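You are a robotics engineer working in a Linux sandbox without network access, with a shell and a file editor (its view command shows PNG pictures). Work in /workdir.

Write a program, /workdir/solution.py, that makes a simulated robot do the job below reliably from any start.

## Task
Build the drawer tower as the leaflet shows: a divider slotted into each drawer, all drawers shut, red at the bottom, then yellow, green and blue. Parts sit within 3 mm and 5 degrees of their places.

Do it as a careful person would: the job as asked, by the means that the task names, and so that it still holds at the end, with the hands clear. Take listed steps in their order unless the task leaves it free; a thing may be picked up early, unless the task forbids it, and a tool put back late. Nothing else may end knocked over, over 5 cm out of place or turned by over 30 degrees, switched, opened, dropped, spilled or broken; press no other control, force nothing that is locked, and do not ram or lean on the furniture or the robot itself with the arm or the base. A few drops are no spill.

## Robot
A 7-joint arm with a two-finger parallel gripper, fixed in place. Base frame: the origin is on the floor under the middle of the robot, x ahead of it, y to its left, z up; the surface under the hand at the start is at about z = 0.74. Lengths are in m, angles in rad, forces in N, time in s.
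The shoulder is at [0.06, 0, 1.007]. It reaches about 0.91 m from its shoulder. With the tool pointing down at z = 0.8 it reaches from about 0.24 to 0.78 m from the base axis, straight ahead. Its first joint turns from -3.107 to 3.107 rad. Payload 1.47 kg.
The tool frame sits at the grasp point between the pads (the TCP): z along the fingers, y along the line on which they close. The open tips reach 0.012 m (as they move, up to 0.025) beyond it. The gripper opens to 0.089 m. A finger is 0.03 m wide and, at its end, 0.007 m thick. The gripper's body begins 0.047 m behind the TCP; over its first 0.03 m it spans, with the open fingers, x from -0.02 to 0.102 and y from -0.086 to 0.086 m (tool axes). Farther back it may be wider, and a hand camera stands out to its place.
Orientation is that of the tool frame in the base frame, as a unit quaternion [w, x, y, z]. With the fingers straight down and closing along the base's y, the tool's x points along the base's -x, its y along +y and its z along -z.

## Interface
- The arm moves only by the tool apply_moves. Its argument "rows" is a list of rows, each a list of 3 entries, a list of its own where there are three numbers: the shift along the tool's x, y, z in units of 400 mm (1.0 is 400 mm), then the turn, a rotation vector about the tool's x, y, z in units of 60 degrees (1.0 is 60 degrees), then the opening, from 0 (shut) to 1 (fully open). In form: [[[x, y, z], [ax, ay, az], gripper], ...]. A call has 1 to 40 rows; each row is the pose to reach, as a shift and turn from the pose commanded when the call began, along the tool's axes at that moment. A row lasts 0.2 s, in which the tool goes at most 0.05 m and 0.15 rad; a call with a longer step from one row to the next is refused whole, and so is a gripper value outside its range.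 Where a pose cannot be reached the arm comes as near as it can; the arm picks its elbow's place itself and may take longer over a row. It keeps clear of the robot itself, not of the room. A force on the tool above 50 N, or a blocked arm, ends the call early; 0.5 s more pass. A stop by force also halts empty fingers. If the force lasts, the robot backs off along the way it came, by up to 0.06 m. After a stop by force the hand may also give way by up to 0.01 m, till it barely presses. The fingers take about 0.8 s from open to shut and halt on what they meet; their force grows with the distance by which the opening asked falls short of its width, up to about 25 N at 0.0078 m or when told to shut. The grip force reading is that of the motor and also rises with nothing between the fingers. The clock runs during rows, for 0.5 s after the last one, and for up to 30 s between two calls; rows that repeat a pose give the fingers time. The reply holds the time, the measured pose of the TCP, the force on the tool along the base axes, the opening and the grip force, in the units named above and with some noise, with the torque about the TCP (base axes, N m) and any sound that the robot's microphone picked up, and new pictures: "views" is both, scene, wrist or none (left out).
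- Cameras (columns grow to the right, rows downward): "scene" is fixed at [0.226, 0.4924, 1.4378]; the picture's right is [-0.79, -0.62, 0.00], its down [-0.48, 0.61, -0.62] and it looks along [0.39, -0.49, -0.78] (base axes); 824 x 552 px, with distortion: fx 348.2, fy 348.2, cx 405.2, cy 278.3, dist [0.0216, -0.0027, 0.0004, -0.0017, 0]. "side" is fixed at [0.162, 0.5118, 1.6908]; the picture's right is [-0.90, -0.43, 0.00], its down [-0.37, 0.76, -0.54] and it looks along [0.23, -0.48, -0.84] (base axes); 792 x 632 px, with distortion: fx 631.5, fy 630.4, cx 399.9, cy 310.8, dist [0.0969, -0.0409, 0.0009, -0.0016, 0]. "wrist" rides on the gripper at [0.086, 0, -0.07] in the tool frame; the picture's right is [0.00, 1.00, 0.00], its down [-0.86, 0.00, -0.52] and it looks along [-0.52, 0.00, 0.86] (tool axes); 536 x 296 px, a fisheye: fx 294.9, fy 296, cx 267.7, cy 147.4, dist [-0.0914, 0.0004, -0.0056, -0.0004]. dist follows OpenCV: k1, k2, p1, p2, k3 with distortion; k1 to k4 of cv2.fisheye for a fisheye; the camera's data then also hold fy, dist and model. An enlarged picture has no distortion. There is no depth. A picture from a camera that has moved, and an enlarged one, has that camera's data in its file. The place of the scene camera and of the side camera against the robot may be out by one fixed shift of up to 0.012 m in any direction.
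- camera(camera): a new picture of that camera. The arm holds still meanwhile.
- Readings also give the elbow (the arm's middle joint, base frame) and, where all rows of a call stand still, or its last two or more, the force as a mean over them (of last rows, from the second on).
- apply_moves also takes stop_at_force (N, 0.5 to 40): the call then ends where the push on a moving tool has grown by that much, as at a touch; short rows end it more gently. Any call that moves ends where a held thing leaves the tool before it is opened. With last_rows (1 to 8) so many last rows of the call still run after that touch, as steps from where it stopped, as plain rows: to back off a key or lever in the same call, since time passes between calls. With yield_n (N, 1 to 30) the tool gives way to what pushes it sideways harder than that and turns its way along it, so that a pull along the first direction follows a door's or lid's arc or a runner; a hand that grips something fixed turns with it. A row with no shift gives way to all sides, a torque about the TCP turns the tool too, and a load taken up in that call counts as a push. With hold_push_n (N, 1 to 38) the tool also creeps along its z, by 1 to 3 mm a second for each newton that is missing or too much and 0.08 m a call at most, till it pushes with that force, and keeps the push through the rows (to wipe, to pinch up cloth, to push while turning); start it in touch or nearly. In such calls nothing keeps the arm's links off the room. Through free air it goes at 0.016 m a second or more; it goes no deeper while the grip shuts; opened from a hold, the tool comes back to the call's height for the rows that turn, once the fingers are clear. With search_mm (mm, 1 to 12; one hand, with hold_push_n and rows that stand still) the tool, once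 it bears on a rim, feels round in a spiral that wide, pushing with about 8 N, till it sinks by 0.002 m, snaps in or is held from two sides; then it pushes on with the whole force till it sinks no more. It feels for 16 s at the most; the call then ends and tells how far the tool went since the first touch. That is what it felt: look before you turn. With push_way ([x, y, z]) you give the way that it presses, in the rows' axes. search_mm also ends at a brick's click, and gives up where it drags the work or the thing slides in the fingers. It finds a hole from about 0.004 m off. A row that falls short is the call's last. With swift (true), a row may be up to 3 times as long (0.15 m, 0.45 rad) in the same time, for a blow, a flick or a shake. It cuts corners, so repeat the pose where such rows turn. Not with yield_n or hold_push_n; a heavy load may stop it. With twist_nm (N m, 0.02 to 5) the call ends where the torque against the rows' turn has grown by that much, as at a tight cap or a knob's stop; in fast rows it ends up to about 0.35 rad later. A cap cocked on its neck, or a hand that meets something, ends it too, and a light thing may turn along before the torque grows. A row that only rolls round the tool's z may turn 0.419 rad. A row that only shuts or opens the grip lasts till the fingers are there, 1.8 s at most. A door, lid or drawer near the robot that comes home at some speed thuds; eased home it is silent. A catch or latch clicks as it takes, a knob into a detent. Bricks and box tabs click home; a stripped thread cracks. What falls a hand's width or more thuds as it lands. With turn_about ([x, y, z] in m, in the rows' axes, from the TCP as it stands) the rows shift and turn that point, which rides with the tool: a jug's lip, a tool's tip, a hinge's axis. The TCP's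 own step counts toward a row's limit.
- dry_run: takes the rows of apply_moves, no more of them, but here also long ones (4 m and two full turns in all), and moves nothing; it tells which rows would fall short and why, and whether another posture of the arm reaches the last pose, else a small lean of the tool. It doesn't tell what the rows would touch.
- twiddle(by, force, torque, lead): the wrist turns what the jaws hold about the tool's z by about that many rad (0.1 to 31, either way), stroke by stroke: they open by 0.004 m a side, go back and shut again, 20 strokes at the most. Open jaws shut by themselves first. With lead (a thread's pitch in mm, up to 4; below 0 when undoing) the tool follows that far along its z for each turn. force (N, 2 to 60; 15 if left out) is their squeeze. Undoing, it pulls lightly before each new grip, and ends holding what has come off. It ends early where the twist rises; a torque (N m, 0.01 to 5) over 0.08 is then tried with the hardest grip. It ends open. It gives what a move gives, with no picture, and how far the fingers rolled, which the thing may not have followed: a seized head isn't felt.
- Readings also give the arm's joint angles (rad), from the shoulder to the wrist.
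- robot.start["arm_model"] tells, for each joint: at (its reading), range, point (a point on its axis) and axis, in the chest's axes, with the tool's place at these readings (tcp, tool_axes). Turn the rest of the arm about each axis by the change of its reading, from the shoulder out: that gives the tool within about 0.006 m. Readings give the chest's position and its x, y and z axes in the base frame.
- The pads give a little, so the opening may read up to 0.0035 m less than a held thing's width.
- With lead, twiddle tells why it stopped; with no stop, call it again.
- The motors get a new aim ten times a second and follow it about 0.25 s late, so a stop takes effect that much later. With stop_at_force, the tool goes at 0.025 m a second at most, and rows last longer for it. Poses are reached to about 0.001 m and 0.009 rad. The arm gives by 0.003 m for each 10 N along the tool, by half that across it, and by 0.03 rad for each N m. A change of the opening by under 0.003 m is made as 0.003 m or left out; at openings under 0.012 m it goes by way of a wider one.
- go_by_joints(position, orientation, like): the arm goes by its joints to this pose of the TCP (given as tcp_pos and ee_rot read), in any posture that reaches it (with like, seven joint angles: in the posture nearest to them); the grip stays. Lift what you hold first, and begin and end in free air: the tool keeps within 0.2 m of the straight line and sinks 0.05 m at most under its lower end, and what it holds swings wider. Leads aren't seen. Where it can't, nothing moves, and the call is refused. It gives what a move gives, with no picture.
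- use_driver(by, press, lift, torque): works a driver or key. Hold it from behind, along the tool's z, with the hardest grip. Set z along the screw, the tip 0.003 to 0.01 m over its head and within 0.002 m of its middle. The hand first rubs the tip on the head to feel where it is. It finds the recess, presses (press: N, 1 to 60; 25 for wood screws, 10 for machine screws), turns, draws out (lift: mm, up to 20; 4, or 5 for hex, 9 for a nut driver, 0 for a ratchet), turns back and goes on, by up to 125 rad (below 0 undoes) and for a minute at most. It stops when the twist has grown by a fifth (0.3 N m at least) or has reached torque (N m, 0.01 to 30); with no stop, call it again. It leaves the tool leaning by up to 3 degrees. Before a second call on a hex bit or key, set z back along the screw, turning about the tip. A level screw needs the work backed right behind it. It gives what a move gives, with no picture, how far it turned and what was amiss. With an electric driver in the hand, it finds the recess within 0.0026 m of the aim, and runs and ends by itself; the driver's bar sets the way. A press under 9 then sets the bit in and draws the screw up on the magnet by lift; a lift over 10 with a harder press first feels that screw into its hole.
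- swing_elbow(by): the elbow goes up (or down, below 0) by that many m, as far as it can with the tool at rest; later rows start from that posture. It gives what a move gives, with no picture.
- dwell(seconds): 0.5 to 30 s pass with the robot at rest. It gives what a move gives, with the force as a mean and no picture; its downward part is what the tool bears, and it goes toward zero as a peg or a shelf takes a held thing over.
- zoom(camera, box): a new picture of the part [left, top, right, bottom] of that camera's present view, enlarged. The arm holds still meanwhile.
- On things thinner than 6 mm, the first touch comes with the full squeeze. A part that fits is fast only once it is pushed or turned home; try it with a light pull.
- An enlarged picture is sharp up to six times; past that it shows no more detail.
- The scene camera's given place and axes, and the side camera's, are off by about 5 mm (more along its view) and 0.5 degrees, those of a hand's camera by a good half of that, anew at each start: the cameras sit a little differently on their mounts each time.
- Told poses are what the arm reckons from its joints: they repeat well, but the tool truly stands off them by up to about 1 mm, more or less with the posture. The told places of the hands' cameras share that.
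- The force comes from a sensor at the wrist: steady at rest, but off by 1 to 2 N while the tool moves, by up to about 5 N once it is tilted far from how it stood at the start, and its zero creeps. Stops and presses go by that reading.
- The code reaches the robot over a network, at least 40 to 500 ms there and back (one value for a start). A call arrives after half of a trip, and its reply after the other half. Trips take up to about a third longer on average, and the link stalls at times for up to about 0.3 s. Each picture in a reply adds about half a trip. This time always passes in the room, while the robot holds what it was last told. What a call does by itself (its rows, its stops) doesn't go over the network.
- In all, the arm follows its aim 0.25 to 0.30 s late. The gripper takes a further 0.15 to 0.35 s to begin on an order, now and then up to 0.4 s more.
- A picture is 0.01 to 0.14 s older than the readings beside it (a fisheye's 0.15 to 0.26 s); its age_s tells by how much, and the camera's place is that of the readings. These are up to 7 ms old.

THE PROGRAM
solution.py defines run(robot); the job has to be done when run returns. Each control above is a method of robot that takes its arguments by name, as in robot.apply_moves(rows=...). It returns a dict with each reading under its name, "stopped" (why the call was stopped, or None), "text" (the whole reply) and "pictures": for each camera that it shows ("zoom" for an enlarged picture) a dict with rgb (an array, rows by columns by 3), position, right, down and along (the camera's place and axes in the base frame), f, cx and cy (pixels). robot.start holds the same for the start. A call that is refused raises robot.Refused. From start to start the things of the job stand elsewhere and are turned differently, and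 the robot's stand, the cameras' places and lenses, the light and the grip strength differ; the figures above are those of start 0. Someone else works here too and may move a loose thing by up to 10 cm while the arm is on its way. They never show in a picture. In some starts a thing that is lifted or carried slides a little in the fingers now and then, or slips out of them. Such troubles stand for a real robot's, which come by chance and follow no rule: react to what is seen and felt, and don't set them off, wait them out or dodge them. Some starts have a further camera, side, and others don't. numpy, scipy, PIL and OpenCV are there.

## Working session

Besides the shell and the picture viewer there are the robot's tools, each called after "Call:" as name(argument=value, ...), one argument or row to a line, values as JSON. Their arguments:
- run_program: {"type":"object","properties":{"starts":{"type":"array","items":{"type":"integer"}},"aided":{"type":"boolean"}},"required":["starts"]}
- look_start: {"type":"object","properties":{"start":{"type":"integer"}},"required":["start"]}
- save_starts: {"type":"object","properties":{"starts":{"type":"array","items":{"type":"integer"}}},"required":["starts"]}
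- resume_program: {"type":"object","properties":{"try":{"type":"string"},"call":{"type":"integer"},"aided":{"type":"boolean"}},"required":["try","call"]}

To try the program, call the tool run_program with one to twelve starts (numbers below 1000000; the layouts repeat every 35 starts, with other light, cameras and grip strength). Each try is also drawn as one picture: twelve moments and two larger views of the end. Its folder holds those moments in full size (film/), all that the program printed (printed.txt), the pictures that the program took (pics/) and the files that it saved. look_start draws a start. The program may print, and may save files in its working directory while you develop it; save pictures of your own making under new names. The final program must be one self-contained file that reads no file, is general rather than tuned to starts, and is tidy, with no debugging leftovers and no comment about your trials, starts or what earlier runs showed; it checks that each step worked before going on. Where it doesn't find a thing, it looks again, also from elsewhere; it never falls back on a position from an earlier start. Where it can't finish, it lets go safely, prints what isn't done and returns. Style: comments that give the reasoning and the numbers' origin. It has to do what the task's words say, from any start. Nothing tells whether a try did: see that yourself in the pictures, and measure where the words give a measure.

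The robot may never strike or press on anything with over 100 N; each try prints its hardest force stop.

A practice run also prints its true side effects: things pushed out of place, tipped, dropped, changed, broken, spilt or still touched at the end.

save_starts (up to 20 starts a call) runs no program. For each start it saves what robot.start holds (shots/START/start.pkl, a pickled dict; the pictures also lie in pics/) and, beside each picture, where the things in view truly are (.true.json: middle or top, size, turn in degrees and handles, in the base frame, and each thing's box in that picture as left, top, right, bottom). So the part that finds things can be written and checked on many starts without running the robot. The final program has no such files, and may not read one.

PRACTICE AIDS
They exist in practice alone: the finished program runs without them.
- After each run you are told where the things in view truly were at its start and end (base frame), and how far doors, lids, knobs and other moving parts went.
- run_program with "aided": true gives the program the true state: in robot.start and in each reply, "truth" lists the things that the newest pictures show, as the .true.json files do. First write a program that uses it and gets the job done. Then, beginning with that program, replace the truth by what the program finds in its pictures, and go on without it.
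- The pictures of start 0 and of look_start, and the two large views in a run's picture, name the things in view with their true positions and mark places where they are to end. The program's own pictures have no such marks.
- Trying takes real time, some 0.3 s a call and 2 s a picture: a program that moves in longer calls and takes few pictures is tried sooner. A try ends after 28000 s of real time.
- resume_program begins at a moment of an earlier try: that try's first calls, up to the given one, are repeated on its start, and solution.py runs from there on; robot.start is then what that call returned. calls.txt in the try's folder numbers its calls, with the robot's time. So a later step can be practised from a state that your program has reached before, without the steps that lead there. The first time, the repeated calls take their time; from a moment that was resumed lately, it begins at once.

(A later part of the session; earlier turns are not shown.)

```bash
cd /workdir; cat dev/src/10_geometry.py
```

```text
"""Builds the drawer tower: on the foot plate, four times frame, drawer and divider, then the cover.

Every part is modelled as a few boxes. The hand camera finds the parts by matching the edges of
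these models, and measures each part again in the fingers. A small planner picks a grip that the
arm can reach both on the table and at the tower. Parts are lowered by touch and checked by sight.
Lengths are in m, save for the tables of dimensions, which are in mm.
"""
import itertools
from contextlib import suppress
from functools import lru_cache

import cv2
import numpy as np
from scipy import fft
from scipy.spatial.transform import Rotation

MM = 1e-3
TABLE = 0.74                     # height of the table top, as given for the job
UP = np.array([0.0, 0.0, 1.0])
inv = np.linalg.inv
norm = np.linalg.norm


class Trouble(Exception):
    """A step did not work; the text says what was seen or felt."""


# ---------------------------------------------------------------- poses (4 x 4 matrices)

def pose(position=(0, 0, 0), turn=(0, 0, 0)):
    """A pose from a position and a rotation vector or matrix."""
    T = np.eye(4)
    T[:3, :3] = turn if np.ndim(turn) == 2 else Rotation.from_rotvec(turn).as_matrix()
    T[:3, 3] = position
    return T


def flat(x, y, z, yaw):
    return pose((x, y, z), (0, 0, yaw))


def downward(position, yaw, lean=0.0):
    """Fingers down, the camera towards yaw, the tips swung towards the camera's side by lean."""
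    return pose(position, (0, 0, yaw)) @ pose(turn=(np.pi, 0, 0)) @ pose(turn=(0, lean, 0))


def raised(T, height):
    return pose((0, 0, height)) @ T


def levelled(T, z):
    """The nearest level pose, at the height z."""
    return flat(*T[:2, 3], z, yaw_of(T))


def apply(T, points):
    return points @ T[:3, :3].T + T[:3, 3]


def turn_of(T):
    return Rotation.from_matrix(T[:3, :3]).as_rotvec()


def yaw_of(T):
    return np.arctan2(T[1, 0], T[0, 0])


def tilt_of(T):
    return np.arccos(np.clip(T[2, 2], -1, 1))


def unit(vectors):
    return vectors / (norm(vectors, axis=-1, keepdims=True) + 1e-12)


def wrap(angle):
    return (angle + np.pi) % (2 * np.pi) - np.pi


def gap(A, B):
    """Distance and angle between two poses."""
    D = inv(A) @ B
    return norm(D[:3, 3]), norm(turn_of(D))


def twist(v):
    """The pose for a small shift v[:3] and turn v[3:]."""
    return pose(v[:3], v[3:])


# ---------------------------------------------------------------- shapes

def mirror_x(box):
    return [box, [-box[1], -box[0], *box[2:]]]


def mirror_y(box):
    return [box, [*box[:2], -box[3], -box[2], *box[4:]]]


def corners(box):
    return [b for half in mirror_x(box) for b in mirror_y(half)]


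class Solid:
    """A union of boxes, each given as x0, x1, y0, y1, z0, z1 in mm."""

    def __init__(self, boxes):
        self.boxes = boxes
        limits = np.array(boxes, float).reshape(-1, 3, 2) * MM
        self.lo, self.hi = limits[:, :, 0], limits[:, :, 1]
        low, high = self.lo.min(0), self.hi.max(0)
        self.middle, self.size = (low + high) / 2, high - low
        self.radius = norm(self.size) / 2
        self.hull = np.array(list(itertools.product(*zip(low, high))))

    def contains(self, points):
        return ((points[:, None] > self.lo) & (points[:, None] < self.hi)).all(2).any(1)

    def distance(self, points):
        """Distance of each point from the solid; below zero inside it."""
        out = np.maximum(self.lo - points[:, None], points[:, None] - self.hi)
        return (norm(np.maximum(out, 0), axis=2) + np.minimum(out.max(2), 0)).min(1)

    def entry(self, eye, rays):
        """How far along each ray the solid begins, in lengths of that ray; inf where it misses."""
        rays = np.where(np.abs(rays) < 1e-9, 1e-9, rays)[:, None]
        a, b = (self.lo - eye) / rays, (self.hi - eye) / rays
        first, last = np.minimum(a, b).max(2), np.maximum(a, b).min(2)
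        return np.where((first < last) & (last > 0), first, np.inf).min(1)

    def skin(self, pitch):
        """Points on the faces of the boxes, at most pitch apart."""
        points = []
        for lo, hi in zip(self.lo, self.hi):
            axes = [np.linspace(a, b, int(np.ceil((b - a) / pitch)) + 1) for a, b in zip(lo, hi)]
            grid = np.stack(np.meshgrid(*axes), -1).reshape(-1, 3)
            points.append(grid[((grid == lo) | (grid == hi)).any(1)])
        return np.vstack(points)


class Shape(Solid):
    """A part's model: its boxes, points along their edges, and the heights of its rims (mm).

    Pegs are round, so their boxes take up room but give no edges. The body is the box that
    makes its main corners.
    """

    def __init__(self, boxes, rims, pegs=(), body=None, two_way=False, pitch=3 * MM):
        super().__init__([*boxes, *pegs])
        self.body = Solid([body] if body else boxes).hull
        self.rims = np.array(rims) * MM
        self.two_way = two_way               # looks the same after half a turn
        points, ways = [], []
        for lo, hi in zip(self.lo[:len(boxes)], self.hi):
            for axis in range(3):
                count = max(3, int((hi[axis] - lo[axis]) / pitch))
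                along = lo[axis] + (np.arange(count) + 0.5) / count * (hi[axis] - lo[axis])
                u, v = (axis + 1) % 3, (axis + 2) % 3
                for a, b in itertools.product((lo[u], hi[u]), (lo[v], hi[v])):
                    line = np.zeros((count, 3))
                    line[:, axis], line[:, u], line[:, v] = along, a, b
                    points.append(line)
                    ways += [axis] * count
        points, ways, axes = np.vstack(points), np.array(ways), np.eye(3)
        # A true edge has matter in one or three of the four quarters round it; a seam has two.
        filled = sum(self.contains(points + 0.2 * MM * (a * axes[(ways + 1) % 3] + b * axes[(ways + 2) % 3]))
                     .astype(int) for a, b in itertools.product((-1, 1), repeat=2))
        keep = filled % 2 == 1
        self.points, self.ways, self.convex = points[keep], axes[ways[keep]], filled[keep] == 1
        self.surface = self.skin(8 * MM)


# The dimensions were measured on enlarged hand-camera pictures of the parts, to about 0.2 mm.
# Each origin is on the underside; the front is towards -y. A drawer's origin is the point that
# lies over the middle of its frame when it is shut.
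PLATE = Shape([[-51, 51, -63, 63, 0, 10.6]], [10.6],                    # up to its bevel; it is 12 thick
              corners([39, 44, 51, 56, 10.6, 19]), two_way=True)
FRAME = Shape(corners([36.1, 47, 48.1, 59, 0, 40]) + mirror_x([44.1, 47, -48.1, 48.1, 0, 40])
              + [[-36.1, 36.1, 56.1, 59, 0, 40], [-36.1, 36.1, -59, 56.1, 0, 3]]
              + mirror_x([36.1, 38.3, -48.1, 48.1, 0, 6.6]), [40], corners([39, 44, 51, 56, 40, 47]))
DRAWER = Shape(mirror_x([32.4, 35.3, -59, 54.6, 0, 32.8])
               + [[-32.4, 32.4, 51.7, 54.6, 0, 32.8], [-32.4, 32.4, -59, 51.7, 0, 2.8],
                  [-43.6, 43.6, -61.7, -59, 0, 34.8], [-11.7, 11.7, -78.8, -61.7, 10.3, 24.2]]
               + mirror_x([28.8, 32.4, 2.0, 5.1, 2.8, 29.7]) + mirror_x([28.8, 32.4, -4.1, -1.0, 2.8, 29.7]),
               [33.8], body=[-35.3, 35.3, -59, 54.6, 0, 32.8])
DIVIDER = Shape([[-31.6, 31.6, -1.2, 1.2, 0, 28]], [28], two_way=True, pitch=1 * MM)
COVER = Shape([[-47, 47, -59, 59, 0, 11], [-2, 2, -56, 56, 11, 28]]
              + mirror_x([44.3, 47, -59, 59, 11, 18.9]) + mirror_y([-44.3, 44.3, 56.2, 59, 11, 18.9]),
              [18.9, 28], body=[-47, 47, -59, 59, 0, 18.9], two_way=True)
BLOCK_SLOTS = (-54, -18, 18, 54)            # y of the slots in the dividers' block
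# The leaflet is an A3 sheet, taken as its four ruled rows; its easel is all the room behind it.
LEAFLET = Shape([[-210, 210, 0, 0.5, a + 0.5, b - 0.5] for a, b in ((0, 97), (97, 183), (183, 270), (270, 299))],
                [0, 97, 183, 270, 299], pitch=6 * MM)
EASEL = Solid([[-210, 210, 0, 160, -5, 300]])
LEAFLET_LEAN = pose((0, 0, 5 * MM), (-np.radians(30), 0, 0))


def same_poses(shape, T):
    """The poses in which a part looks and fits just as it does at T."""
    poses = [T, T @ flat(0, 0, 0, np.pi)] if shape.two_way else [T]
    return poses + ([U @ pose((0, 0, shape.size[2]), (np.pi, 0, 0)) for U in poses] if shape is DIVIDER else [])


def alike(shape, A, B, distance, angle):
    return any(d < distance and a < angle for d, a in (gap(A, T) for T in same_poses(shape, B)))


@lru_cache(None)
def block_with(slots):
    """The block with dividers in these slots."""
    return Shape([[-42, 42, -72, 72, 0, 12.6]] + [[-31.6, 31.6, y - 1.2, y + 1.2, 12.6, 32] for y in slots],
                 [12.6, 32] if slots else [12.6], two_way=set(slots) == {-y for y in slots})


TIP_BY_OPENING = ([0, 12.7, 26.7, 44, 70.8, 88.8], [24.3, 25, 24.6, 23.4, 18, 12.2])
FULL_OPENING = 0.0888


def tip_reach(opening):
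    """How far the tips stand out beyond the TCP; measured by touching the table."""
    return np.interp(opening / MM, *TIP_BY_OPENING) * MM


@lru_cache(None)
def hand(opening_mm):
    """The gripper in the tool frame, from its given outline and from pictures of it."""
    y, tip = opening_mm / 2, tip_reach(opening_mm * MM) / MM
    link = 57 + 0.36 * opening_mm
    return Solid(mirror_y([-15, 15, y, y + 7.5, tip - 42, tip])              # pads
                 + mirror_y([-8, 8, y + 7, y + 14.5, tip - 42, tip - 8])     # their backs
                 + mirror_y([-14, 14, y, y + 22, -47, tip - 42])             # knuckles
                 + [[-7, 7, -link, link, -90, tip - 55], [-27, 27, -55, 55, -150, -47]])


# The camera with its bracket, the box opposite it, and the flange.
HAND_FITTINGS = Solid([[66, 103, -22, 22, -92, -52], [30, 80, -10, 10, -118, -80],
                       [-55, -27, -18, 18, -112, -70], [-40, 40, -40, 40, -200, -120]])


@lru_cache(None)
def hand_points(opening_mm):
    """Points all over the hand, and the room each needs: little for the fingers, known best."""
    gripper = hand(opening_mm)
    fingers = Solid(gripper.boxes[:4]).skin(8 * MM)
    rest = np.vstack([Solid(gripper.boxes[4:]).skin(18 * MM), HAND_FITTINGS.skin(18 * MM)])
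    return np.vstack([fingers, rest]), np.r_[np.full(len(fingers), 2 * MM), np.full(len(rest), 8 * MM)]


class Thing:
    """A part or a piece of furniture with its pose, as last seen."""

    def __init__(self, name, shape, T):
        self.name, self.shape, self.T = name, shape, T

    @property
    def middle(self):
        return apply(self.T, self.shape.middle)

    @property
    def standing(self):
        """Whether it stands upright on the table itself."""
        return tilt_of(self.T) < 0.035 and self.T[2, 3] < TABLE + 2.5 * MM
```

```bash
cd /workdir; cat dev/src/20_vision.py
```

```text
# ---------------------------------------------------------------- pictures and edge fitting

def camera_pose(picture):
    axes = np.array([picture['right'], picture['down'], picture['along']]).T
    return pose(picture['position'], Rotation.from_matrix(axes).as_matrix())


class View:
    """An enlarged (so undistorted) picture of the hand camera."""

    def __init__(self, picture, tool, opening, mount_error):
        self.rgb = picture['rgb']
        self.f, self.centre = picture['f'], np.array([picture['cx'], picture['cy']])
        self.told = camera_pose(picture)
        self.T = self.told @ mount_error
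        self.tool = tool
        # The square root evens out edges in light and in shade; the blur takes off the grain.
        root = 16 * np.sqrt(self.rgb.astype(np.float32) + 4)
        self.image = cv2.GaussianBlur(root, (0, 0), 0.8)
        self.grain = max(0.4, float(np.median(norm(self.image[:, 2:] - self.image[:, :-2], axis=2))))
        self.open = self._past_hand(opening)

    def _past_hand(self, opening, cell=4):
        """Which pixels the gripper leaves free, with a margin of two cells."""
        rows, cols = self.rgb.shape[:2]
        v, u = np.mgrid[cell / 2:rows:cell, cell / 2:cols:cell]
        camera = inv(self.tool) @ self.T
        rays = np.c_[(np.c_[u.ravel(), v.ravel()] - self.centre) / self.f, np.ones(u.size)]
        hit = hand(int(round(opening / MM))).entry(camera[:3, 3], rays @ camera[:3, :3].T) < np.inf
        hit = cv2.dilate(hit.reshape(u.shape).astype(np.uint8), np.ones((5, 5), np.uint8))
        hit[[0, -1]] = hit[:, [0, -1]] = 1
        return cv2.resize(hit, (cols, rows), interpolation=cv2.INTER_NEAREST) == 0

    @property
    def eye(self):
        return self.T[:3, 3]

    def project(self, points):
        local = apply(inv(self.T), points)
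        return local[:, :2] / np.maximum(local[:, 2:], 1e-3) * self.f + self.centre

    def shows(self, points, blockers):
        """Which points are in the picture and hidden by neither the hand nor a blocker."""
        last = np.array(self.open.shape[::-1]) - 1
        u, v = np.clip(np.round(self.project(points)), 0, last).astype(int).T
        seen = self.open[v, u] & (apply(inv(self.T), points)[:, 2] > 0.02)
        for thing in blockers:
            index = np.flatnonzero(seen)
            rays = points[index] - self.eye
            length = norm(rays, axis=1)
            to_middle = thing.middle - self.eye
            near = norm(np.cross(rays, to_middle), axis=1) < thing.shape.radius * length
            if near.any():
                back = inv(thing.T)
                entry = thing.shape.entry(apply(back, self.eye), rays[near] @ back[:3, :3].T)
                seen[index[near]] = entry > 1 - 0.6 * MM / length[near]
        return seen

    def sample(self, uv):
        uv = uv.astype(np.float32)
        return cv2.remap(self.image, uv[..., 0], uv[..., 1], cv2.INTER_LINEAR, borderMode=cv2.BORDER_REPLICATE)

    def to_plane(self, picture, grid):
        """The picture as seen on a level plane; grid takes (column, row, 1) to that plane's points."""
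        back = inv(self.T)
        lens = np.array([[self.f, 0, self.centre[0]], [0, self.f, self.centre[1]], [0, 0, 1]])
        H = lens @ (back[:3, :3] @ grid + np.outer(back[:3, 3], UP))
        return cv2.warpPerspective(picture, H, MAP_SIZE, flags=cv2.INTER_LINEAR | cv2.WARP_INVERSE_MAP)


class Edges:
    """A model's visible edge points in one view, with the colour steps found across each of them."""

    def __init__(self, view, shape, T, blockers, reach):
        points = apply(T, shape.points)
        seen = view.shows(points, [Thing('', shape, T), *blockers])
        self.points, self.convex = points[seen], shape.convex[seen]
        self.count = len(self.points)
        if not self.count:
            return
        uv = view.project(self.points)
        along = view.project(self.points + 0.1 * MM * shape.ways[seen] @ T[:3, :3].T) - uv
        along /= norm(along, axis=1)[:, None] + 1e-12
        across = np.c_[along[:, 1], -along[:, 0]]
        # Pixels across the edge for each metre that the point moves along the base axes.
        local = apply(inv(view.T), self.points)
        self.scale = view.f / local[:, 2]
        slope = np.c_[across, -(across * local[:, :2]).sum(1) / local[:, 2]]
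        self.slope = self.scale[:, None] * slope @ view.T[:3, :3].T
        half = int(np.clip(reach * np.median(self.scale), 3, 60)) + 2
        steps = np.arange(-half, half + 0.1, 0.5)
        line = uv[:, None] + steps[:, None] * across[:, None]
        left, middle, right = (view.sample(line + k * along[:, None]) for k in (-1.5, 0, 1.5))
        mean = (left + middle + right) / 3
        step = norm(mean[:, 2:] - mean[:, :-2], axis=2)
        # What changes along the edge instead of across it is grain, or another edge that crosses.
        step = np.maximum(step - norm(right - left, axis=2)[:, 1:-1] / 4 - 0.3 * view.grain, 0)
        self.offsets, self.step = steps[1:-1], step
        self.strength = step / (step + 2.5 + view.grain)

    def motion(self, about):
        """Pixels across the edge for a shift and a turn about a point, along the base axes."""
        return np.c_[self.slope, np.cross(self.points - about, self.slope)]

    def nearest(self, reach):
        """Offset (pixels) and strength of the best edge within about that reach of each point."""
        s, rows = self.step, np.arange(self.count)
        spread = np.maximum(reach * self.scale, 1.2)[:, None]
        peak = (s[:, 1:-1] >= s[:, 2:]) & (s[:, 1:-1] > s[:, :-2])
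        worth = peak * self.strength[:, 1:-1] * np.exp(-(self.offsets[1:-1] / spread) ** 2)
        i = worth.argmax(1) + 1
        a, b, c = s[rows, i - 1], s[rows, i], s[rows, i + 1]
        offset = self.offsets[i] + np.clip(0.25 * (a - c) / np.minimum(a - 2 * b + c, -1e-6), -0.5, 0.5)
        return offset, self.strength[rows, i] * (worth.max(1) > 0.02)


def freedoms(shifts, turns, axes=np.eye(3), lever=np.zeros(3)):
    """The motions a fit may use: columns of shift and turn, each as long as the doubt about it.

    The turns go round a pivot, from which lever leads to the middle of the part.
    """
    basis = np.zeros((6, 6))
    basis[:3, :3], basis[3:, 3:] = axes * shifts, axes * turns
    basis[:3, 3:] = np.cross(basis[3:, 3:].T, lever).T
    return basis[:, np.r_[shifts, turns] > 0]


def on_level(shift, turn):
    return freedoms([shift, shift, 0], [0, 0, turn])


def any_way(shift, turn):
    return freedoms([shift] * 3, [turn] * 3)


def moved(T, about, motion):
    return pose(about + motion[:3], motion[3:]) @ pose(-about) @ T


def coarse_motion(edges, about, basis, smear):
    """The motion within the basis that lays most edge points on colour steps.

    Walls 3 mm thick give parallel edges that would trap a mere descent, so the whole range is
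    tried first, with the steps smeared to the width of the search's mesh.
    """
    tables = []
    for e in edges:
        keep = slice(None, None, max(1, sum(x.count for x in edges) // 400))
        width = 2 * int(smear * np.median(e.scale)) + 1
        wide = cv2.dilate(e.strength[keep], np.ones((1, width), np.uint8))
        tables.append((0.5 * (wide + cv2.blur(e.strength[keep], (width, 1))), 2 * e.motion(about)[keep] @ basis))

    def worth(trials):
        total = -0.002 * sum(len(t) for t, _ in tables) * (trials ** 2).sum(1)
        for table, gain in tables:
            last = table.shape[1] - 1
            column = np.clip(np.rint(gain @ trials.T + last / 2), 0, last).astype(int)
            total = total + np.take_along_axis(table, column, 1).sum(0)
        return total

    dice, n = np.random.default_rng(0), basis.shape[1]
    trials = np.vstack([np.zeros(n), dice.uniform(-1, 1, (2000, n)), dice.normal(0, 0.25, (500, n))])
    for spread in (0.2, 0.1, 0.05, 0.025):
        best = trials[np.argsort(-worth(trials))[:20]]
        trials = np.vstack([best, np.repeat(best, 25, 0) + dice.normal(0, spread, (500, n))])
    return basis @ trials[worth(trials).argmax()]


class Fit:
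    """A model's pose fitted to the edges in some views.

    match is the mean strength of the colour steps right on its convex edges (0 to 1), and seen
    the number of edge points in view, as a share of all that the model has.
    """

    def __init__(self, shape, T, views, basis, blockers=()):
        self.T, self.match, self.seen = T, 0.0, 0.0
        span = norm(np.abs(basis[:3]).sum(1)) * 0.8 + norm(np.abs(basis[3:]).sum(1)) * shape.radius * 0.6

        def look(reach):
            edges = [Edges(view, shape, self.T, blockers, reach) for view in views]
            return [e for e in edges if e.count >= 8], apply(self.T, shape.middle)

        edges, about = look(span)
        if not edges:
            return
        total = coarse_motion(edges, about, basis, span / 20)
        self.T = moved(T, about, total)
        total = np.linalg.lstsq(basis, total, rcond=None)[0]
        for reach in (1.2 * MM, 0.8 * MM, 0.5 * MM, 0.4 * MM):
            edges, about = look(2 * reach)
            if not edges:
                return
            gain = np.vstack([e.motion(about) for e in edges]) @ basis
            offset, strength = np.hstack([e.nearest(reach) for e in edges])
            slack = np.maximum(np.hstack([e.scale for e in edges]) * reach / 2, 0.5)
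            change = robust_solve(gain, offset, strength, slack, total)
            self.T, total = moved(self.T, about, basis @ change), total + change
        hit = strength * (np.abs(offset - gain @ change) < 2 * slack)
        convex = np.hstack([e.convex for e in edges])
        self.match = hit[convex].mean() if convex.any() else 0.0
        self.seen = convex.sum() / shape.convex.sum()


def robust_solve(gain, offset, strength, slack, so_far, rounds=5):
    """Least squares that discounts strays; the unknowns are in units of their prior doubt."""
    change = np.zeros(gain.shape[1])
    for _ in range(rounds):
        # Neighbours on one edge share their errors, so ten points count as one.
        weight = 0.1 * strength / slack ** 2 / (1 + ((offset - gain @ change) / slack) ** 2)
        change = np.linalg.solve(gain.T @ (gain * weight[:, None]) + np.eye(len(change)),
                                 gain.T @ (weight * offset) - so_far)
    return change


def calibrate(views, things, mount_error):
    """The hand camera's true place on its mount, from things that several views show.

    The told place is off by a few mm. Such an error moves a thing differently in views that are
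    turned differently, so it can be solved for along with the things' places on the table. In the
    first round each thing is fitted to each view alone, so that the right edges are paired.
    """
    doubt = np.diag([3 * MM, 3 * MM, 5 * MM, 0.006, 0.006, 0.006])
    basis = on_level(8 * MM, 0.05)
    for first, reach in ((True, 1.2 * MM), (False, 1.2 * MM), (False, 0.8 * MM), (False, 0.5 * MM), (False, 0.5 * MM)):
        gains, found, scales = [], [], []
        for (k, thing), view in itertools.product(enumerate(things), views):
            others, T = [t for t in things if t is not thing], thing.T
            if first:
                alone = Fit(thing.shape, T, [view], basis, others)
                if alone.match < 0.3 or alone.seen < 0.25:
                    continue
                T = alone.T
            e = Edges(view, thing.shape, T, others, 2 * reach)
            if e.count >= 8:
                motion = e.motion(thing.middle)
                gain = np.zeros((e.count, 6 + 3 * len(things)))
                gain[:, :6] = -e.motion(view.eye) @ np.kron(np.eye(2), view.T[:3, :3]) @ doubt
                gain[:, 6 + 3 * k:9 + 3 * k] = motion @ basis
                offset, strength = e.nearest(reach)
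                offset += motion @ np.r_[apply(T, thing.shape.middle) - thing.middle, turn_of(T @ inv(thing.T))]
                gains.append(gain)
                found.append((offset, strength))
                scales.append(e.scale)
        if not gains:
            raise Trouble('the parts are not seen well enough to calibrate the hand camera')
        so_far = np.r_[inv(doubt) @ np.r_[mount_error[:3, 3], turn_of(mount_error)], np.zeros(3 * len(things))]
        change = robust_solve(np.vstack(gains), *np.hstack(found),
                              np.maximum(np.hstack(scales) * reach / 2, 0.5), so_far, rounds=15 if first else 5)
        mount_error = mount_error @ twist(doubt @ change[:6])
        for view in views:
            view.T = view.told @ mount_error
        for thing, part in zip(things, change[6:].reshape(-1, 3)):
            thing.T = moved(thing.T, thing.middle, basis @ part)
    return mount_error


# ---------------------------------------------------------------- finding things on the table

CELL = 2.5 * MM
MAP_CORNER, MAP_SIZE = np.array([0.1, -0.8]), (440, 640)       # all that the arm can reach, and more


def map_grid(z):
    return np.array([[CELL, 0, MAP_CORNER[0]], [0, CELL, MAP_CORNER[1]], [0, 0, z]])


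def edge_spectrum(views, z):
    """The Fourier transform of the edges on the level plane at z.

    An edge is a complex number: its strength, and twice its direction. Edges at that height fall
    on the same cells in all views, while those at other heights smear out.
    """
    total, weight = 0, 0.3
    for view in views:
        image = view.to_plane(view.image, map_grid(z))
        valid = cv2.erode((view.to_plane(view.open.astype(np.float32), map_grid(z)) > 0.99).astype(np.float32),
                          np.ones((3, 3), np.uint8))
        gx, gy = (cv2.Sobel(image, -1, a, 1 - a, scale=1 / 8) for a in (1, 0))
        real, imag = (gx * gx - gy * gy).sum(2), 2 * (gx * gy).sum(2)
        size = np.hypot(real, imag) ** 0.5
        total = total + np.dstack([real, imag]) * (valid / (size * (size + 4) + 1e-6))[..., None]
        weight = weight + valid
    edges = cv2.GaussianBlur(total / weight[..., None], (0, 0), 0.7)
    return fft.fft2(edges[..., 0] + 1j * edges[..., 1])


def rim_places(views, shape, count, allowed, stance=np.eye(4), yaws=None):
    """The poses on the table at which a shape's level rims match the edge maps best."""
    points, ways = apply(stance, shape.points), shape.ways @ stance[:3, :3].T
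    levels = []
    for rim in shape.rims:
        on = (np.abs(shape.points[:, 2] - rim) < 1.1 * MM) & (np.abs(ways[:, 2]) < 0.01) & shape.convex
        levels.append((points[on] @ [1, 1j, 0], ways[on] @ [1, 1j, 0],
                       edge_spectrum(views, TABLE + points[on, 2].mean())))
    if yaws is None:
        yaws = np.radians(np.arange(0, 180 if shape.two_way else 360, 5))
    best, best_yaw = np.zeros(MAP_SIZE[::-1]), np.zeros(MAP_SIZE[::-1])
    for yaw in yaws:
        turn, product = np.exp(1j * yaw), 0
        for spots, directions, spectrum in levels:
            cells, kernel = spots * turn / CELL, np.zeros(MAP_SIZE[::-1], np.complex64)
            np.add.at(kernel, (np.rint(cells.imag).astype(int), np.rint(cells.real).astype(int)),
                      -(directions * turn) ** 2)
            product = product + spectrum * fft.fft2(kernel).conj()
        score = fft.ifft2(product).real * allowed
        best_yaw[score > best] = yaw
        best = np.maximum(best, score)
    places = []
    while len(places) < count and best.max() > 0:
        row, column = np.unravel_index(best.argmax(), best.shape)
        places.append(flat(*(map_grid(TABLE) @ [column, row, 1]), best_yaw[row, column]) @ stance)
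        cv2.circle(best, (int(column), int(row)), int(0.03 / CELL), 0, -1)
    return places


def free_cells(things):
    """The cells of the map where the middle of a part could lie, given what stands there."""
    rows, columns = np.indices(MAP_SIZE[::-1]).reshape(2, -1)
    points = np.c_[columns, rows, np.ones(len(rows))] @ map_grid(TABLE + 5 * MM).T
    free = norm(points[:, :2], axis=1) < 1.1
    for thing in things:
        near = free & (norm(points - thing.middle, axis=1) < thing.shape.radius + 0.02)
        free[near] = thing.shape.distance(apply(inv(thing.T), points[near])) > 0.02
    return free.reshape(MAP_SIZE[::-1])


def find_leaflet(views):
    """The leaflet faces the robot; its ruled lines tell it from the table's edges."""
    places = rim_places(views, LEAFLET, 6, free_cells([]), LEAFLET_LEAN, np.radians(np.arange(-135, -45, 2)))
    fits = [Fit(LEAFLET, T, views, freedoms([0.04, 0.006, 0], [0, 0, 0.03], flat(0, 0, 0, yaw_of(T))[:3, :3]))
            for T in places]
    best = max(fits, key=lambda fit: fit.match * min(fit.seen, 1))
    if best.match < 0.2:
        raise Trouble('the leaflet is not to be seen, so the arm cannot keep clear of it')
    return Thing('leaflet', EASEL, best.T)


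# The parts' colours in the hand camera. Only their hues are compared, as the light differs.
COLOURS = {'plate': (89, 86, 74), 'frame': (113, 104, 81), 'cover': (126, 117, 91), 'block': (89, 67, 43),
           'divider': (48, 45, 40), 'red drawer': (104, 32, 21), 'yellow drawer': (120, 94, 18),
           'green drawer': (36, 69, 28), 'blue drawer': (42, 52, 72)}


def hue(colour):
    return np.log(colour) - np.log(colour).mean(-1, keepdims=True)


def colours_of(shape, T, views, blockers):
    """Samples of the colour of a part's visible faces."""
    points = apply(T, shape.surface)
    samples = [np.zeros((0, 3))]
    for view in views:
        seen = view.shows(points, [Thing('', shape, T), *blockers])
        u, v = np.round(view.project(points[seen])).astype(int).T
        samples.append(view.rgb[v, u])
    samples = np.vstack(samples)
    return samples + 4 if len(samples) else np.ones((1, 3))


def overlap(a, b):
    """Whether two things would take up the same piece of table."""
    if norm(a.middle - b.middle) > a.shape.radius + b.shape.radius:
        return False
    local = apply(inv(a.T) @ b.T, b.shape.surface) - a.shape.middle
    return (np.abs(local[:, :2]) < a.shape.size[:2] / 2 - 0.012).all(1).any()


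def either_way(shape, T, views, basis, blockers):
    """The better fit of a part and of the same part turned by half a turn, which looks much alike."""
    turned = T @ pose((0, -4.5 * MM if shape is DRAWER else 0, 0), (0, 0, np.pi))
    return max((Fit(shape, U, views, basis, blockers) for U in ([T] if shape.two_way else [T, turned])),
               key=lambda fit: fit.match)


def find_parts(views, wanted, fixed, before=()):
    """Those of the wanted parts, given as (name, shape), that the views show upright on the table.

    The places of things seen before are tried along with those that the edges suggest.
    """
    allowed, candidates = free_cells(fixed), []
    for shape in dict.fromkeys(shape for _, shape in wanted):
        names = [name for name, its in wanted if its is shape]
        # The plate's plain outline also fits the frames and the cover, so it needs more tries.
        places = rim_places(views, shape, len(names) + (7 if shape is PLATE else 3), allowed)
        for T in places + [levelled(thing.T, TABLE) for thing in before if thing.shape is shape]:
            fit = either_way(shape, T, views, on_level(6 * MM, 0.07), fixed)
            seen = hue(np.median(colours_of(shape, fit.T, views, fixed), axis=0))
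            for name in set(names):
                worth = fit.match * min(1, 2 * fit.seen) - 0.25 * norm(seen - hue(COLOURS[name]))
                candidates.append((worth, Thing(name, shape, fit.T)))
    found, missing = [], [name for name, _ in wanted]
    for worth, thing in sorted(candidates, key=lambda c: (c[1].shape is PLATE, -c[0])):
        if worth > 0.2 and thing.name in missing and not any(overlap(thing, other) for other in found):
            found.append(thing)
            missing.remove(thing.name)
    return found
```

```bash
cd /workdir; cat dev/src/25_fallen.py dev/src/30_arm.py
```

```text
# ---------------------------------------------------------------- finding a fallen part

class Strokes:
    """The straight edges in a view that no known thing accounts for."""

    BINS = 12

    def __init__(self, view, things):
        self.view = view
        known = np.zeros(view.open.shape, np.uint8)
        for thing in things:
            if isinstance(thing.shape, Shape):
                points = apply(thing.T, thing.shape.points)
                seen = view.shows(points, things)
                half = 1.6 * MM * thing.shape.ways[seen] @ thing.T[:3, :3].T
                ends = np.stack([view.project(points[seen] + sign * half) for sign in (-1, 1)], 1)
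                cv2.polylines(known, np.rint(ends).astype(np.int32), False, 1, 3)
        finder = cv2.createLineSegmentDetector()
        found = [finder.detect(np.clip(view.image[..., channel], 0, 255).astype(np.uint8))[0] for channel in (0, 2)]
        ends = np.vstack([np.zeros((0, 1, 4))] + [f for f in found if f is not None]).reshape(-1, 2, 2)
        ends = ends[norm(ends[:, 1] - ends[:, 0], axis=1) > 0.03 * view.f]
        line = np.linspace(ends[:, 0], ends[:, 1], 12, axis=1)
        across = unit(ends[:, 1] - ends[:, 0])[:, None, ::-1] * [1.5, -1.5]
        u, v = np.clip(np.rint(line), 0, np.array(known.shape[::-1]) - 1).astype(int).T
        # The grain of the wood and the rims of soft shadows are fainter than a part's edges.
        contrast = np.median(norm(view.sample(line + across) - view.sample(line - across), axis=2), axis=1)
        ends = ends[(contrast > 7) & ((view.open & (known == 0))[v, u].mean(0) > 0.4)]
        rays = np.dstack([(ends - view.centre) / view.f, np.ones((len(ends), 2))]) @ view.T[:3, :3].T
        for easel in [thing for thing in things if thing.shape is EASEL]:
            back = inv(easel.T)
            off = EASEL.entry(apply(back, view.eye), rays.mean(1) @ back[:3, :3].T) == np.inf
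            ends, rays = ends[off], rays[off]
        self.rays = rays
        # For each direction, a map of how far each pixel is from a stroke that runs about that way.
        self.maps, bins = [], self.bin_of(ends[:, 1] - ends[:, 0])
        for k in range(self.BINS):
            blank = np.ones_like(known)
            cv2.polylines(blank, np.rint(ends[(bins - k + 1) % self.BINS <= 2]).astype(np.int32), False, 0)
            self.maps.append(cv2.distanceTransform(blank, cv2.DIST_L2, 3))
        self.maps = np.array(self.maps)

    def bin_of(self, ways):
        return np.floor(np.arctan2(ways[:, 1], ways[:, 0]) / np.pi * self.BINS).astype(int) % self.BINS

    def nearness(self, points, ways, reach):
        """For each bit of edge, from 1 on a stroke that runs its way to 0 at that reach from one."""
        uv = self.view.project(points)
        u, v = np.clip(np.rint(uv), 0, np.array(self.maps.shape[:0:-1]) - 1).astype(int).T
        pixels = self.maps[self.bin_of(self.view.project(points + MM * ways) - uv), v, u]
        return np.maximum(0, 1 - pixels / self.view.f * norm(points - self.view.eye, axis=1) / reach)


def edges_in_space(strokes, spot):
    """The ends of the edges near a spot on which two views agree, and which another bears out."""
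    found = []
    for a, b in itertools.combinations(strokes, 2):
        i, j = np.indices((len(a.rays), len(b.rays))).reshape(2, -1)
        planes = [unit(np.cross(rays[:, 0], rays[:, 1])) for rays in (a.rays[i], b.rays[j])]
        way = np.cross(*planes)
        good = norm(way, axis=1) > 0.15
        way = unit(way[good])
        # Each stroke's ends lie where their rays pierce the other stroke's plane.
        ends = []
        for own, rays, other, plane in ((a, a.rays[i], b, planes[1]), (b, b.rays[j], a, planes[0])):
            length = (plane[good] @ (other.view.eye - own.view.eye))[:, None] / np.einsum('nkj,nj->nk', rays[good], plane[good])
            ends.append(own.view.eye + length[..., None] * rays[good])
        spans = np.sort(np.einsum('vnkj,nj->vnk', np.array(ends) - ends[0][:, :1], way), axis=2)
        span = np.c_[spans[..., 0].max(0), spans[..., 1].min(0)]
        ends = ends[0][:, :1] + span[..., None] * way[:, None]
        found.append(ends[(span[:, 1] - span[:, 0] > 0.012) & (ends[..., 2].min(1) > TABLE - 3 * MM)
                          & (norm(ends - spot, axis=2).max(1) < 0.2)])
    ends = np.vstack([np.zeros((0, 2, 3))] + found)
    points = np.linspace(ends[:, 0], ends[:, 1], 6, axis=1).reshape(-1, 3)
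    ways = np.repeat(unit(ends[:, 1] - ends[:, 0]), 6, 0)
    votes = sum(s.nearness(points, ways, 1.5 * MM).reshape(-1, 6).mean(1) for s in strokes)
    worth = (votes - 0.45 * len(strokes)) * norm(ends[:, 1] - ends[:, 0], axis=1)
    kept = []
    for k in np.argsort(-worth)[:np.count_nonzero(worth > 0)]:
        if len(kept) < 80 and all(min(np.abs(ends[k] - e).max(), np.abs(ends[k] - e[::-1]).max()) > 4 * MM for e in kept):
            kept.append(ends[k])
    return kept


def corner_pose(origin, first, second):
    second = unit(second - (second @ first) * first)
    return pose(origin, np.c_[first, second, np.cross(first, second)])


def corners_among(edges):
    """A pose for each two edges that meet square, with its x and y along them."""
    for a, b in itertools.combinations(edges, 2):
        a, b = (a, b) if norm(a[1] - a[0]) > norm(b[1] - b[0]) else (b, a)
        first, second = unit(a[1] - a[0]), unit(b[1] - b[0])
        origin = a[0] + ((b.mean(0) - a[0]) @ first) * first
        if (abs(first @ second) < 0.15 and norm(np.cross(origin - b[0], second)) < 5 * MM
                and max(norm(e - origin, axis=1).min() for e in (a, b)) < 0.03):
            yield corner_pose(origin, *(way * np.sign((e.mean(0) - origin) @ way) for e, way in ((a, first), (b, second))))


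def likely_poses(shape, strokes, spot, count):
    """Takes each corner among the new edges for each corner of a part, and keeps what fits best."""
    inward = -np.sign(shape.body - shape.body.mean(0))
    own = inv([corner_pose(corner, *(np.eye(3) * signs)[list(pair)]) for corner, signs in zip(shape.body, inward)
               for pair in itertools.permutations(range(3), 2)])
    trials = np.reshape([corner @ own for corner in corners_among(edges_in_space(strokes, spot))], (-1, 4, 4))
    trials = trials[(trials[:, 2, :3] @ shape.body.T + trials[:, 2, 3:]).min(1) > TABLE - 6 * MM]
    some = np.random.default_rng(0).choice(np.flatnonzero(shape.convex), 100)
    points = np.einsum('nij,kj->nki', trials[:, :3, :3], shape.points[some]) + trials[:, None, :3, 3]
    ways = np.einsum('nij,kj->nki', trials[:, :3, :3], shape.ways[some])
    worth = sum(s.nearness(points.reshape(-1, 3), ways.reshape(-1, 3), 4 * MM) for s in strokes)
    poses = []
    for T in trials[np.argsort(-worth.reshape(-1, len(some)).sum(1))]:
        if not any(alike(shape, T, U, 5 * MM, 0.1) for U in poses):
            poses.append(T)
            if len(poses) == count:
                break
    return poses


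def find_fallen(views, part, spot, guesses, things):
    """The pose of a part that has fallen near a spot, however it lies, or None."""
    shape, strokes = part.shape, [Strokes(view, things) for view in views]

    def worth(fit):
        # A shadow has the part's outline, but not its colour; and two things cannot be in one place.
        strange = norm(hue(colours_of(shape, fit.T, views, things)) - hue(COLOURS[part.name]), axis=1).mean()
        points = apply(fit.T, shape.surface)
        sunk = max(TABLE - points[:, 2].min(), -room_for(points, np.zeros(len(points)), things) / 2, 2 * MM)
        taken = any(thing.shape is shape and norm(thing.middle - points.mean(0)) < 0.015 for thing in things)
        return fit.match * (fit.seen / len(views)) ** 0.25 - 0.35 * strange - 30 * (sunk - 2 * MM) - taken

    def best_of(starts, shift, turn):
        return max((Fit(shape, T, views, any_way(shift, turn), things) for T in starts), key=worth)

    fit = best_of(likely_poses(shape, strokes, spot, 16) + guesses, 4 * MM, 0.08)
    # Its body has the same outline after half a turn about any of its axes.
    middle = pose(shape.body.mean(0))
    fit = best_of([fit.T @ middle @ pose(turn=np.pi * axis) @ inv(middle) for axis in np.eye(4)[:, :3]], 3 * MM, 0.04)
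    print('fallen', part.name, 'm %.2f seen %.2f worth %.2f tilt %.2f' % (fit.match, fit.seen, worth(fit), tilt_of(fit.T)), apply(fit.T, shape.middle) * 1e3)
    return min(same_poses(shape, fit.T), key=tilt_of) if worth(fit) > 0.25 else None

# ---------------------------------------------------------------- reach, clearance and paths

# The arm's build, read from its arm_model. The wrist joint lies behind and beside the tool's axis.
SHOULDER = np.array([0.06, 0.0, 1.007])
UPPER_ARM, FOREARM, FOREARM_BEND = 0.2977, 0.3512, 0.2225
HAND_LENGTH, WRIST_OFFSET, ARM_RADIUS = 0.247, 0.076, 0.055
SAG = 0.012              # room under a carried part, should it slide down in the fingers


class Posture:
    """How the arm stands, elbow up, with the tool at T. strain is inf where it cannot."""

    def __init__(self, T):
        axis = T[:3, 2]
        knee = T[:3, 3] - HAND_LENGTH * axis
        forearm = (knee - SHOULDER) * [1, 1, 0]
        for _ in range(5):
            side = forearm - (forearm @ axis) * axis
            side /= norm(side)
            wrist = knee - WRIST_OFFSET * side
            span = wrist - SHOULDER
            stretch, out = norm(span), span * [1, 1, 0] / norm(span[:2])
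            slope = np.arcsin(span[2] / stretch) - np.arccos(np.clip(
                (stretch ** 2 + FOREARM ** 2 - UPPER_ARM ** 2) / (2 * stretch * FOREARM), -1, 1))
            forearm = out * np.cos(slope - FOREARM_BEND) + UP * np.sin(slope - FOREARM_BEND)
        elbow = wrist - FOREARM * (out * np.cos(slope) + UP * np.sin(slope))
        self.stretch = stretch
        self.bend = np.arccos(np.clip(forearm @ axis, -1, 1))             # joint 6
        self.roll = np.arctan2(-side @ T[:3, 1], side @ T[:3, 0])         # joint 7
        self.links = np.vstack([np.linspace(T[:3, 3] - 0.18 * axis, knee, 3), np.linspace(wrist, elbow, 8)])
        # Straight is a stretch of 0.649, and joint 7 ends at 3.054; a straight wrist moves wildly.
        fine = 0.24 < stretch < 0.644 and 0.2 < self.bend < 2.2 and abs(self.roll) < 2.98
        self.strain = (max(0, stretch - 0.6) * 12 + max(0, 0.5 - self.bend) + max(0, abs(self.roll) - 2.6)
                       if fine else np.inf)


def room_for(points, margins, things):
    """The least distance of any point from any thing, less that point's margin; 0.03 at the most."""
    least = 0.03
    for thing in things:
        local = apply(inv(thing.T), points)
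        near = (np.abs(local - thing.shape.middle) - thing.shape.size / 2).max(1) - margins < least
        if near.any():
            least = min(least, (thing.shape.distance(local[near]) - margins[near]).min())
    return least


def clearance(T, opening, things, load=None):
    """Room to spare round the hand, the forearm and a load (a Thing in the tool frame), at T."""
    points, margins = hand_points(int(round(opening / MM)))
    links = Posture(T).links
    points, margins = np.vstack([apply(T, points), links]), np.r_[margins, np.full(len(links), ARM_RADIUS)]
    least = min(room_for(points, margins, things), (points[:, 2] - margins).min() - TABLE)
    if load is not None:
        points = apply(T @ load.T, load.shape.surface)
        points = np.vstack([points, points - SAG * UP])
        least = min(least, room_for(points, np.zeros(len(points)), things), points[:, 2].min() - TABLE)
    return least


def polar(T):
    """A tool pose as azimuth, radius, height, and its spin, roll and lean against the outward way.

    Moving straight in these keeps a load level and joint 7 away from its end.
    """
    x, y, z = T[:3, 3] - SHOULDER * [1, 1, 0]
    azimuth = np.arctan2(y, x)
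    yaw, roll, lean = Rotation.from_matrix(T[:3, :3] * [1, -1, -1]).as_euler('ZXY')
    return np.array([azimuth, np.hypot(x, y), z, wrap(yaw - azimuth), roll, -lean])


def from_polar(azimuth, radius, z, spin=0.0, roll=0.0, lean=0.0):
    turn = Rotation.from_euler('ZXY', [azimuth + spin, roll, -lean]).as_matrix() * [1, -1, -1]
    return pose((SHOULDER[0] + radius * np.cos(azimuth), radius * np.sin(azimuth), z), turn)


def polar_line(a, b, step):
    """Poses from a (left out) to b, at most step apart, and three times step in rad."""
    d = np.abs(b - a)
    count = max(norm([d[0] * max(a[1], b[1]), d[1], d[2]]), norm([abs(b[0] + b[3] - a[0] - a[3]), *d[4:]]) / 3)
    return [from_polar(*c) for c in np.linspace(a, b, int(count / step) + 2)[1:]]


def straight(A, B, step):
    """Poses on the straight line from A (left out) to B."""
    D = inv(A) @ B
    shift, turn = D[:3, 3], turn_of(D)
    count = int(max(norm(shift), norm(turn) / 3) / step) + 1
    return [A @ pose(shift * k / count, turn * k / count) for k in range(1, count + 1)]


def routes(a, b):
    """Ways from a to b, as corners in polar terms: low ones first, so that nothing can fall far."""
    def at(c, z, radius=np.inf, **_):
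        return np.r_[c[0], min(c[1], radius), z, c[3:]]

    low, high = (a, b) if a[2] <= b[2] else (b, a)
    ways = []
    for radius in (np.inf, 0.6, 0.52, 0.44):
        shrink = max(0, max(a[1], b[1]) - radius)
        for share in (1, 0.8, 0.6, 0.4, 0.2, 0):
            for lift in (0, 0.04):
                foot = at(np.r_[low[:2] + share * (high[:2] - low[:2]), high[2:]], low[2] + lift, radius)
                if low[2] + lift <= high[2]:
                    ways.append((shrink + lift + 0.1 * (1 - share),
                                 [at(low, low[2] + lift, radius), foot, at(foot, high[2])]))
        for lift in (0, 0.03, 0.06, 0.1, 0.15, 0.22):
            top = high[2] + lift
            ways.append((0.1 + shrink + lift, [at(low, top, radius), at(high, top, radius)]))
            ways.append((0.12 + shrink + lift, [at(low, top), at(low, top, radius), at(high, top, radius)]))
    for _, corners_ in sorted(ways, key=lambda way: way[0]):
        way = [low, *corners_, high]
        yield way if low is a else way[::-1]


def find_route(A, B, opening, things, load=None):
    """Poses that take the tool from A to B within reach and clear of things, or None."""
    # Rounded corners and errors of sight ask for 15 mm, unless an end has less room than that.
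    need = min(0.015, *(clearance(T, opening, things, load) - 2 * MM for T in (A, B)))

    @lru_cache(None)
    def passable(a, b):
        poses = polar_line(np.array(a), np.array(b), 0.015)[:-1] + [from_polar(*b)]
        return (all(Posture(T).strain < np.inf or min(gap(T, A)[0], gap(T, B)[0]) < 0.02 for T in poses)
                and all(clearance(T, opening, things, load) >= need for T in poses))

    for way in routes(polar(A), polar(B)):
        legs = [(a, b) for a, b in zip(way, way[1:]) if norm(a - b) > 1e-6]
        if all(passable(tuple(a), tuple(b)) for a, b in legs):
            # The arm follows 0.3 s late, so each corner is held for a row lest it be cut.
            lines = [polar_line(a, b, 0.04 if load is None else 0.03) for a, b in legs]
            return [T for line in lines for T in line + line[-1:]] + [B]
    return None


def stations_round(point, distance, things):
    """Up to four tool poses from which the camera sees a point from different sides."""
    # The camera, at 86 and -70 mm on the tool, has a free view up to 0.8 rad from the fingers' way.
    stations, aside = [], (distance + 0.07) * np.tan(0.42) - 0.086
    for spin in (-2.2, -0.75, 0.75, 2.2):
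        # Far out, the hand has to lean to get there.
        poses = (pose(point, (0, 0, polar(pose(point))[0])) @ pose(turn=(0, -lean, 0))
                 @ downward((0, 0, distance), spin) @ pose((aside, 0, 0)) for lean in np.arange(0, 0.9, 0.2))
        stations += itertools.islice((T for T in poses if Posture(T).strain < 0.4
                                      and clearance(T, FULL_OPENING, things) > 0.02), 1)
    return stations


# ---------------------------------------------------------------- the robot

class Arm:
    """The robot's controls, in terms of poses in the base frame."""

    def __init__(self, robot):
        self.robot, self.reading = robot, robot.start
        self.aim = self.tool                 # the pose last commanded, from which rows count
        self.opening = self.width
        self.lens = robot.start['pictures']['wrist']
        self.mount = inv(self.tool) @ camera_pose(self.lens)
        self.mount_error = np.eye(4)

    @property
    def tool(self):
        w, x, y, z = self.reading['ee_rot']
        return pose(self.reading['tcp_pos'], Rotation.from_quat([x, y, z, w]).as_matrix())

    @property
    def width(self):
        return self.reading['grip_width']

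    def call(self, control, **arguments):
        try:
            return getattr(self.robot, control)(**arguments)
        except self.robot.Refused as refusal:
            raise Trouble(f'{control} was refused: {refusal}') from None

    def follow(self, poses, **options):
        """Goes through the poses, a row each. Tells whether it got to the end unstopped."""
        while poses:
            rows = []
            for T in poses[:40]:
                D = inv(self.aim) @ T
                if rows and norm(turn_of(D)) > 2.5:
                    break
                rows.append([(D[:3, 3] / 0.4).tolist(), (turn_of(D) / np.radians(60)).tolist(),
                             min(1.0, self.opening / FULL_OPENING)])
            self.reading = self.call('apply_moves', rows=rows, **options)
            self.aim, poses = poses[len(rows) - 1], poses[len(rows):]
            if self.reading['stopped']:
                # The measured pose is now the commanded one; its angle reads worse than it was aimed.
                close = gap(self.aim, self.tool)[1] < 0.012
                self.aim = pose(self.tool[:3, 3], self.aim[:3, :3]) if close else self.tool
                return False
        return True

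    @property
    def arrived(self):
        distance, angle = gap(self.aim, self.tool)
        return distance < 4 * MM and angle < 0.03

    def go(self, poses):
        """A move through free air that ends at rest, ready for a picture."""
        if not self.follow(poses + poses[-1:]):
            raise Trouble('a move ended early: ' + self.reading['stopped'].split(';')[0])
        # The elbow drifts aside on long moves, which uses up the range of the wrist's joints.
        if abs(self.reading['joint angles'][2]) > 0.55 or not self.arrived:
            self.reading = self.call('swing_elbow', by=0.3)
            if not self.arrived:
                self.follow([self.aim] * 3)
        if not self.arrived:
            self.follow(straight(self.aim, self.tool, 0.04))
            raise Trouble('the arm falls short of its aim')
        # After a stop the aim is known only by a noisy reading; later landings put that right.
        self.aim = pose((self.tool[:3, 3] - self.aim[:3, 3]) / 4) @ self.aim

    def line(self, T, step=0.02):
        self.go(straight(self.aim, T, step))

    def rise(self, height):
        """Goes straight up by that much, or as far as the arm reaches."""
        heights = [h for h in np.linspace(height, 0, 7) if Posture(raised(self.aim, h)).strain < np.inf]
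        self.line(raised(self.aim, max(heights, default=0)), 0.01)

    def feel(self, T, force):
        """Goes slowly towards T, till a touch of that force. Tells whether it got there."""
        return self.follow(straight(self.aim, T, 0.004), stop_at_force=force)

    def settle(self, T):
        """Goes to T with care for the angle, which a drawer 130 mm long needs to 3 mrad.

        The arm ignores turns under 9 mrad and lands within about 3, so a poor landing is made
        again from 20 mrad away.
        """
        self.line(T)
        for _ in range(4):
            error = turn_of(self.tool @ inv(T))
            if abs(error[2]) < 0.003 and norm(error) < 0.007:
                return
            self.go([T @ pose(turn=(0, 0, 0.02))] * 2 + [T])

    def grip(self, opening):
        self.opening = opening
        self.follow([self.aim] * 2)

    def unwind(self, T):
        """Goes to T by the joints, into the plain elbow-up posture that the planner assumes."""
        x, y, z, w = Rotation.from_matrix(T[:3, :3]).as_quat()
        posture = Posture(T)
        self.reading = self.call('go_by_joints', position=T[:3, 3].tolist(), orientation=[w, x, y, z],
                                 like=[float(polar(T)[0]), 0, 0, 1.6, 0, float(posture.bend), float(posture.roll)])
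        self.aim = self.tool if self.reading['stopped'] else T

    def look(self, points=None):
        """An enlarged picture of those of the points that are in view, or else of the view's middle."""
        size = np.array(self.lens['rgb'].shape[1::-1], float)
        low, high = size / 2 - 170, size / 2 + 170
        if points is not None:
            camera = self.mount @ self.mount_error
            points = apply(inv(self.tool), points)
            free = hand(int(round(self.width / MM))).entry(camera[:3, 3], points - camera[:3, 3]) > 1
            local = apply(inv(camera), points[free])
            local = local[(np.abs(local[:, :2]) < local[:, 2:] * [1.3, 0.75]).all(1)]
            if len(local) > 8:
                # The enlargement is the square round the box's corners, once they are undistorted.
                slopes = local[:, :2] / local[:, 2:]
                box = np.array(list(itertools.product(*zip(slopes.min(0) - 0.08, slopes.max(0) + 0.08))))
                aside = norm(box, axis=1)[:, None] + 1e-9
                angle = np.arctan(aside)
                uv = self.lens['f'] * angle * (1 + self.lens['dist'][0] * angle ** 2) / aside * box
                sides = uv[[[0, 0], [2, 1]], [0, 1]], uv[[[1, 2], [3, 3]], [0, 1]]
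                low, high = size / 2 + np.where(np.abs(sides[0]) < np.abs(sides[1]), *sides)
        low = np.clip(low, 0, size - 20)
        box = np.r_[low, np.clip(high, low + 20, size)]
        picture = self.call('zoom', camera='wrist', box=box.tolist())['pictures']['zoom']
        return View(picture, self.tool, self.width, self.mount_error)
```

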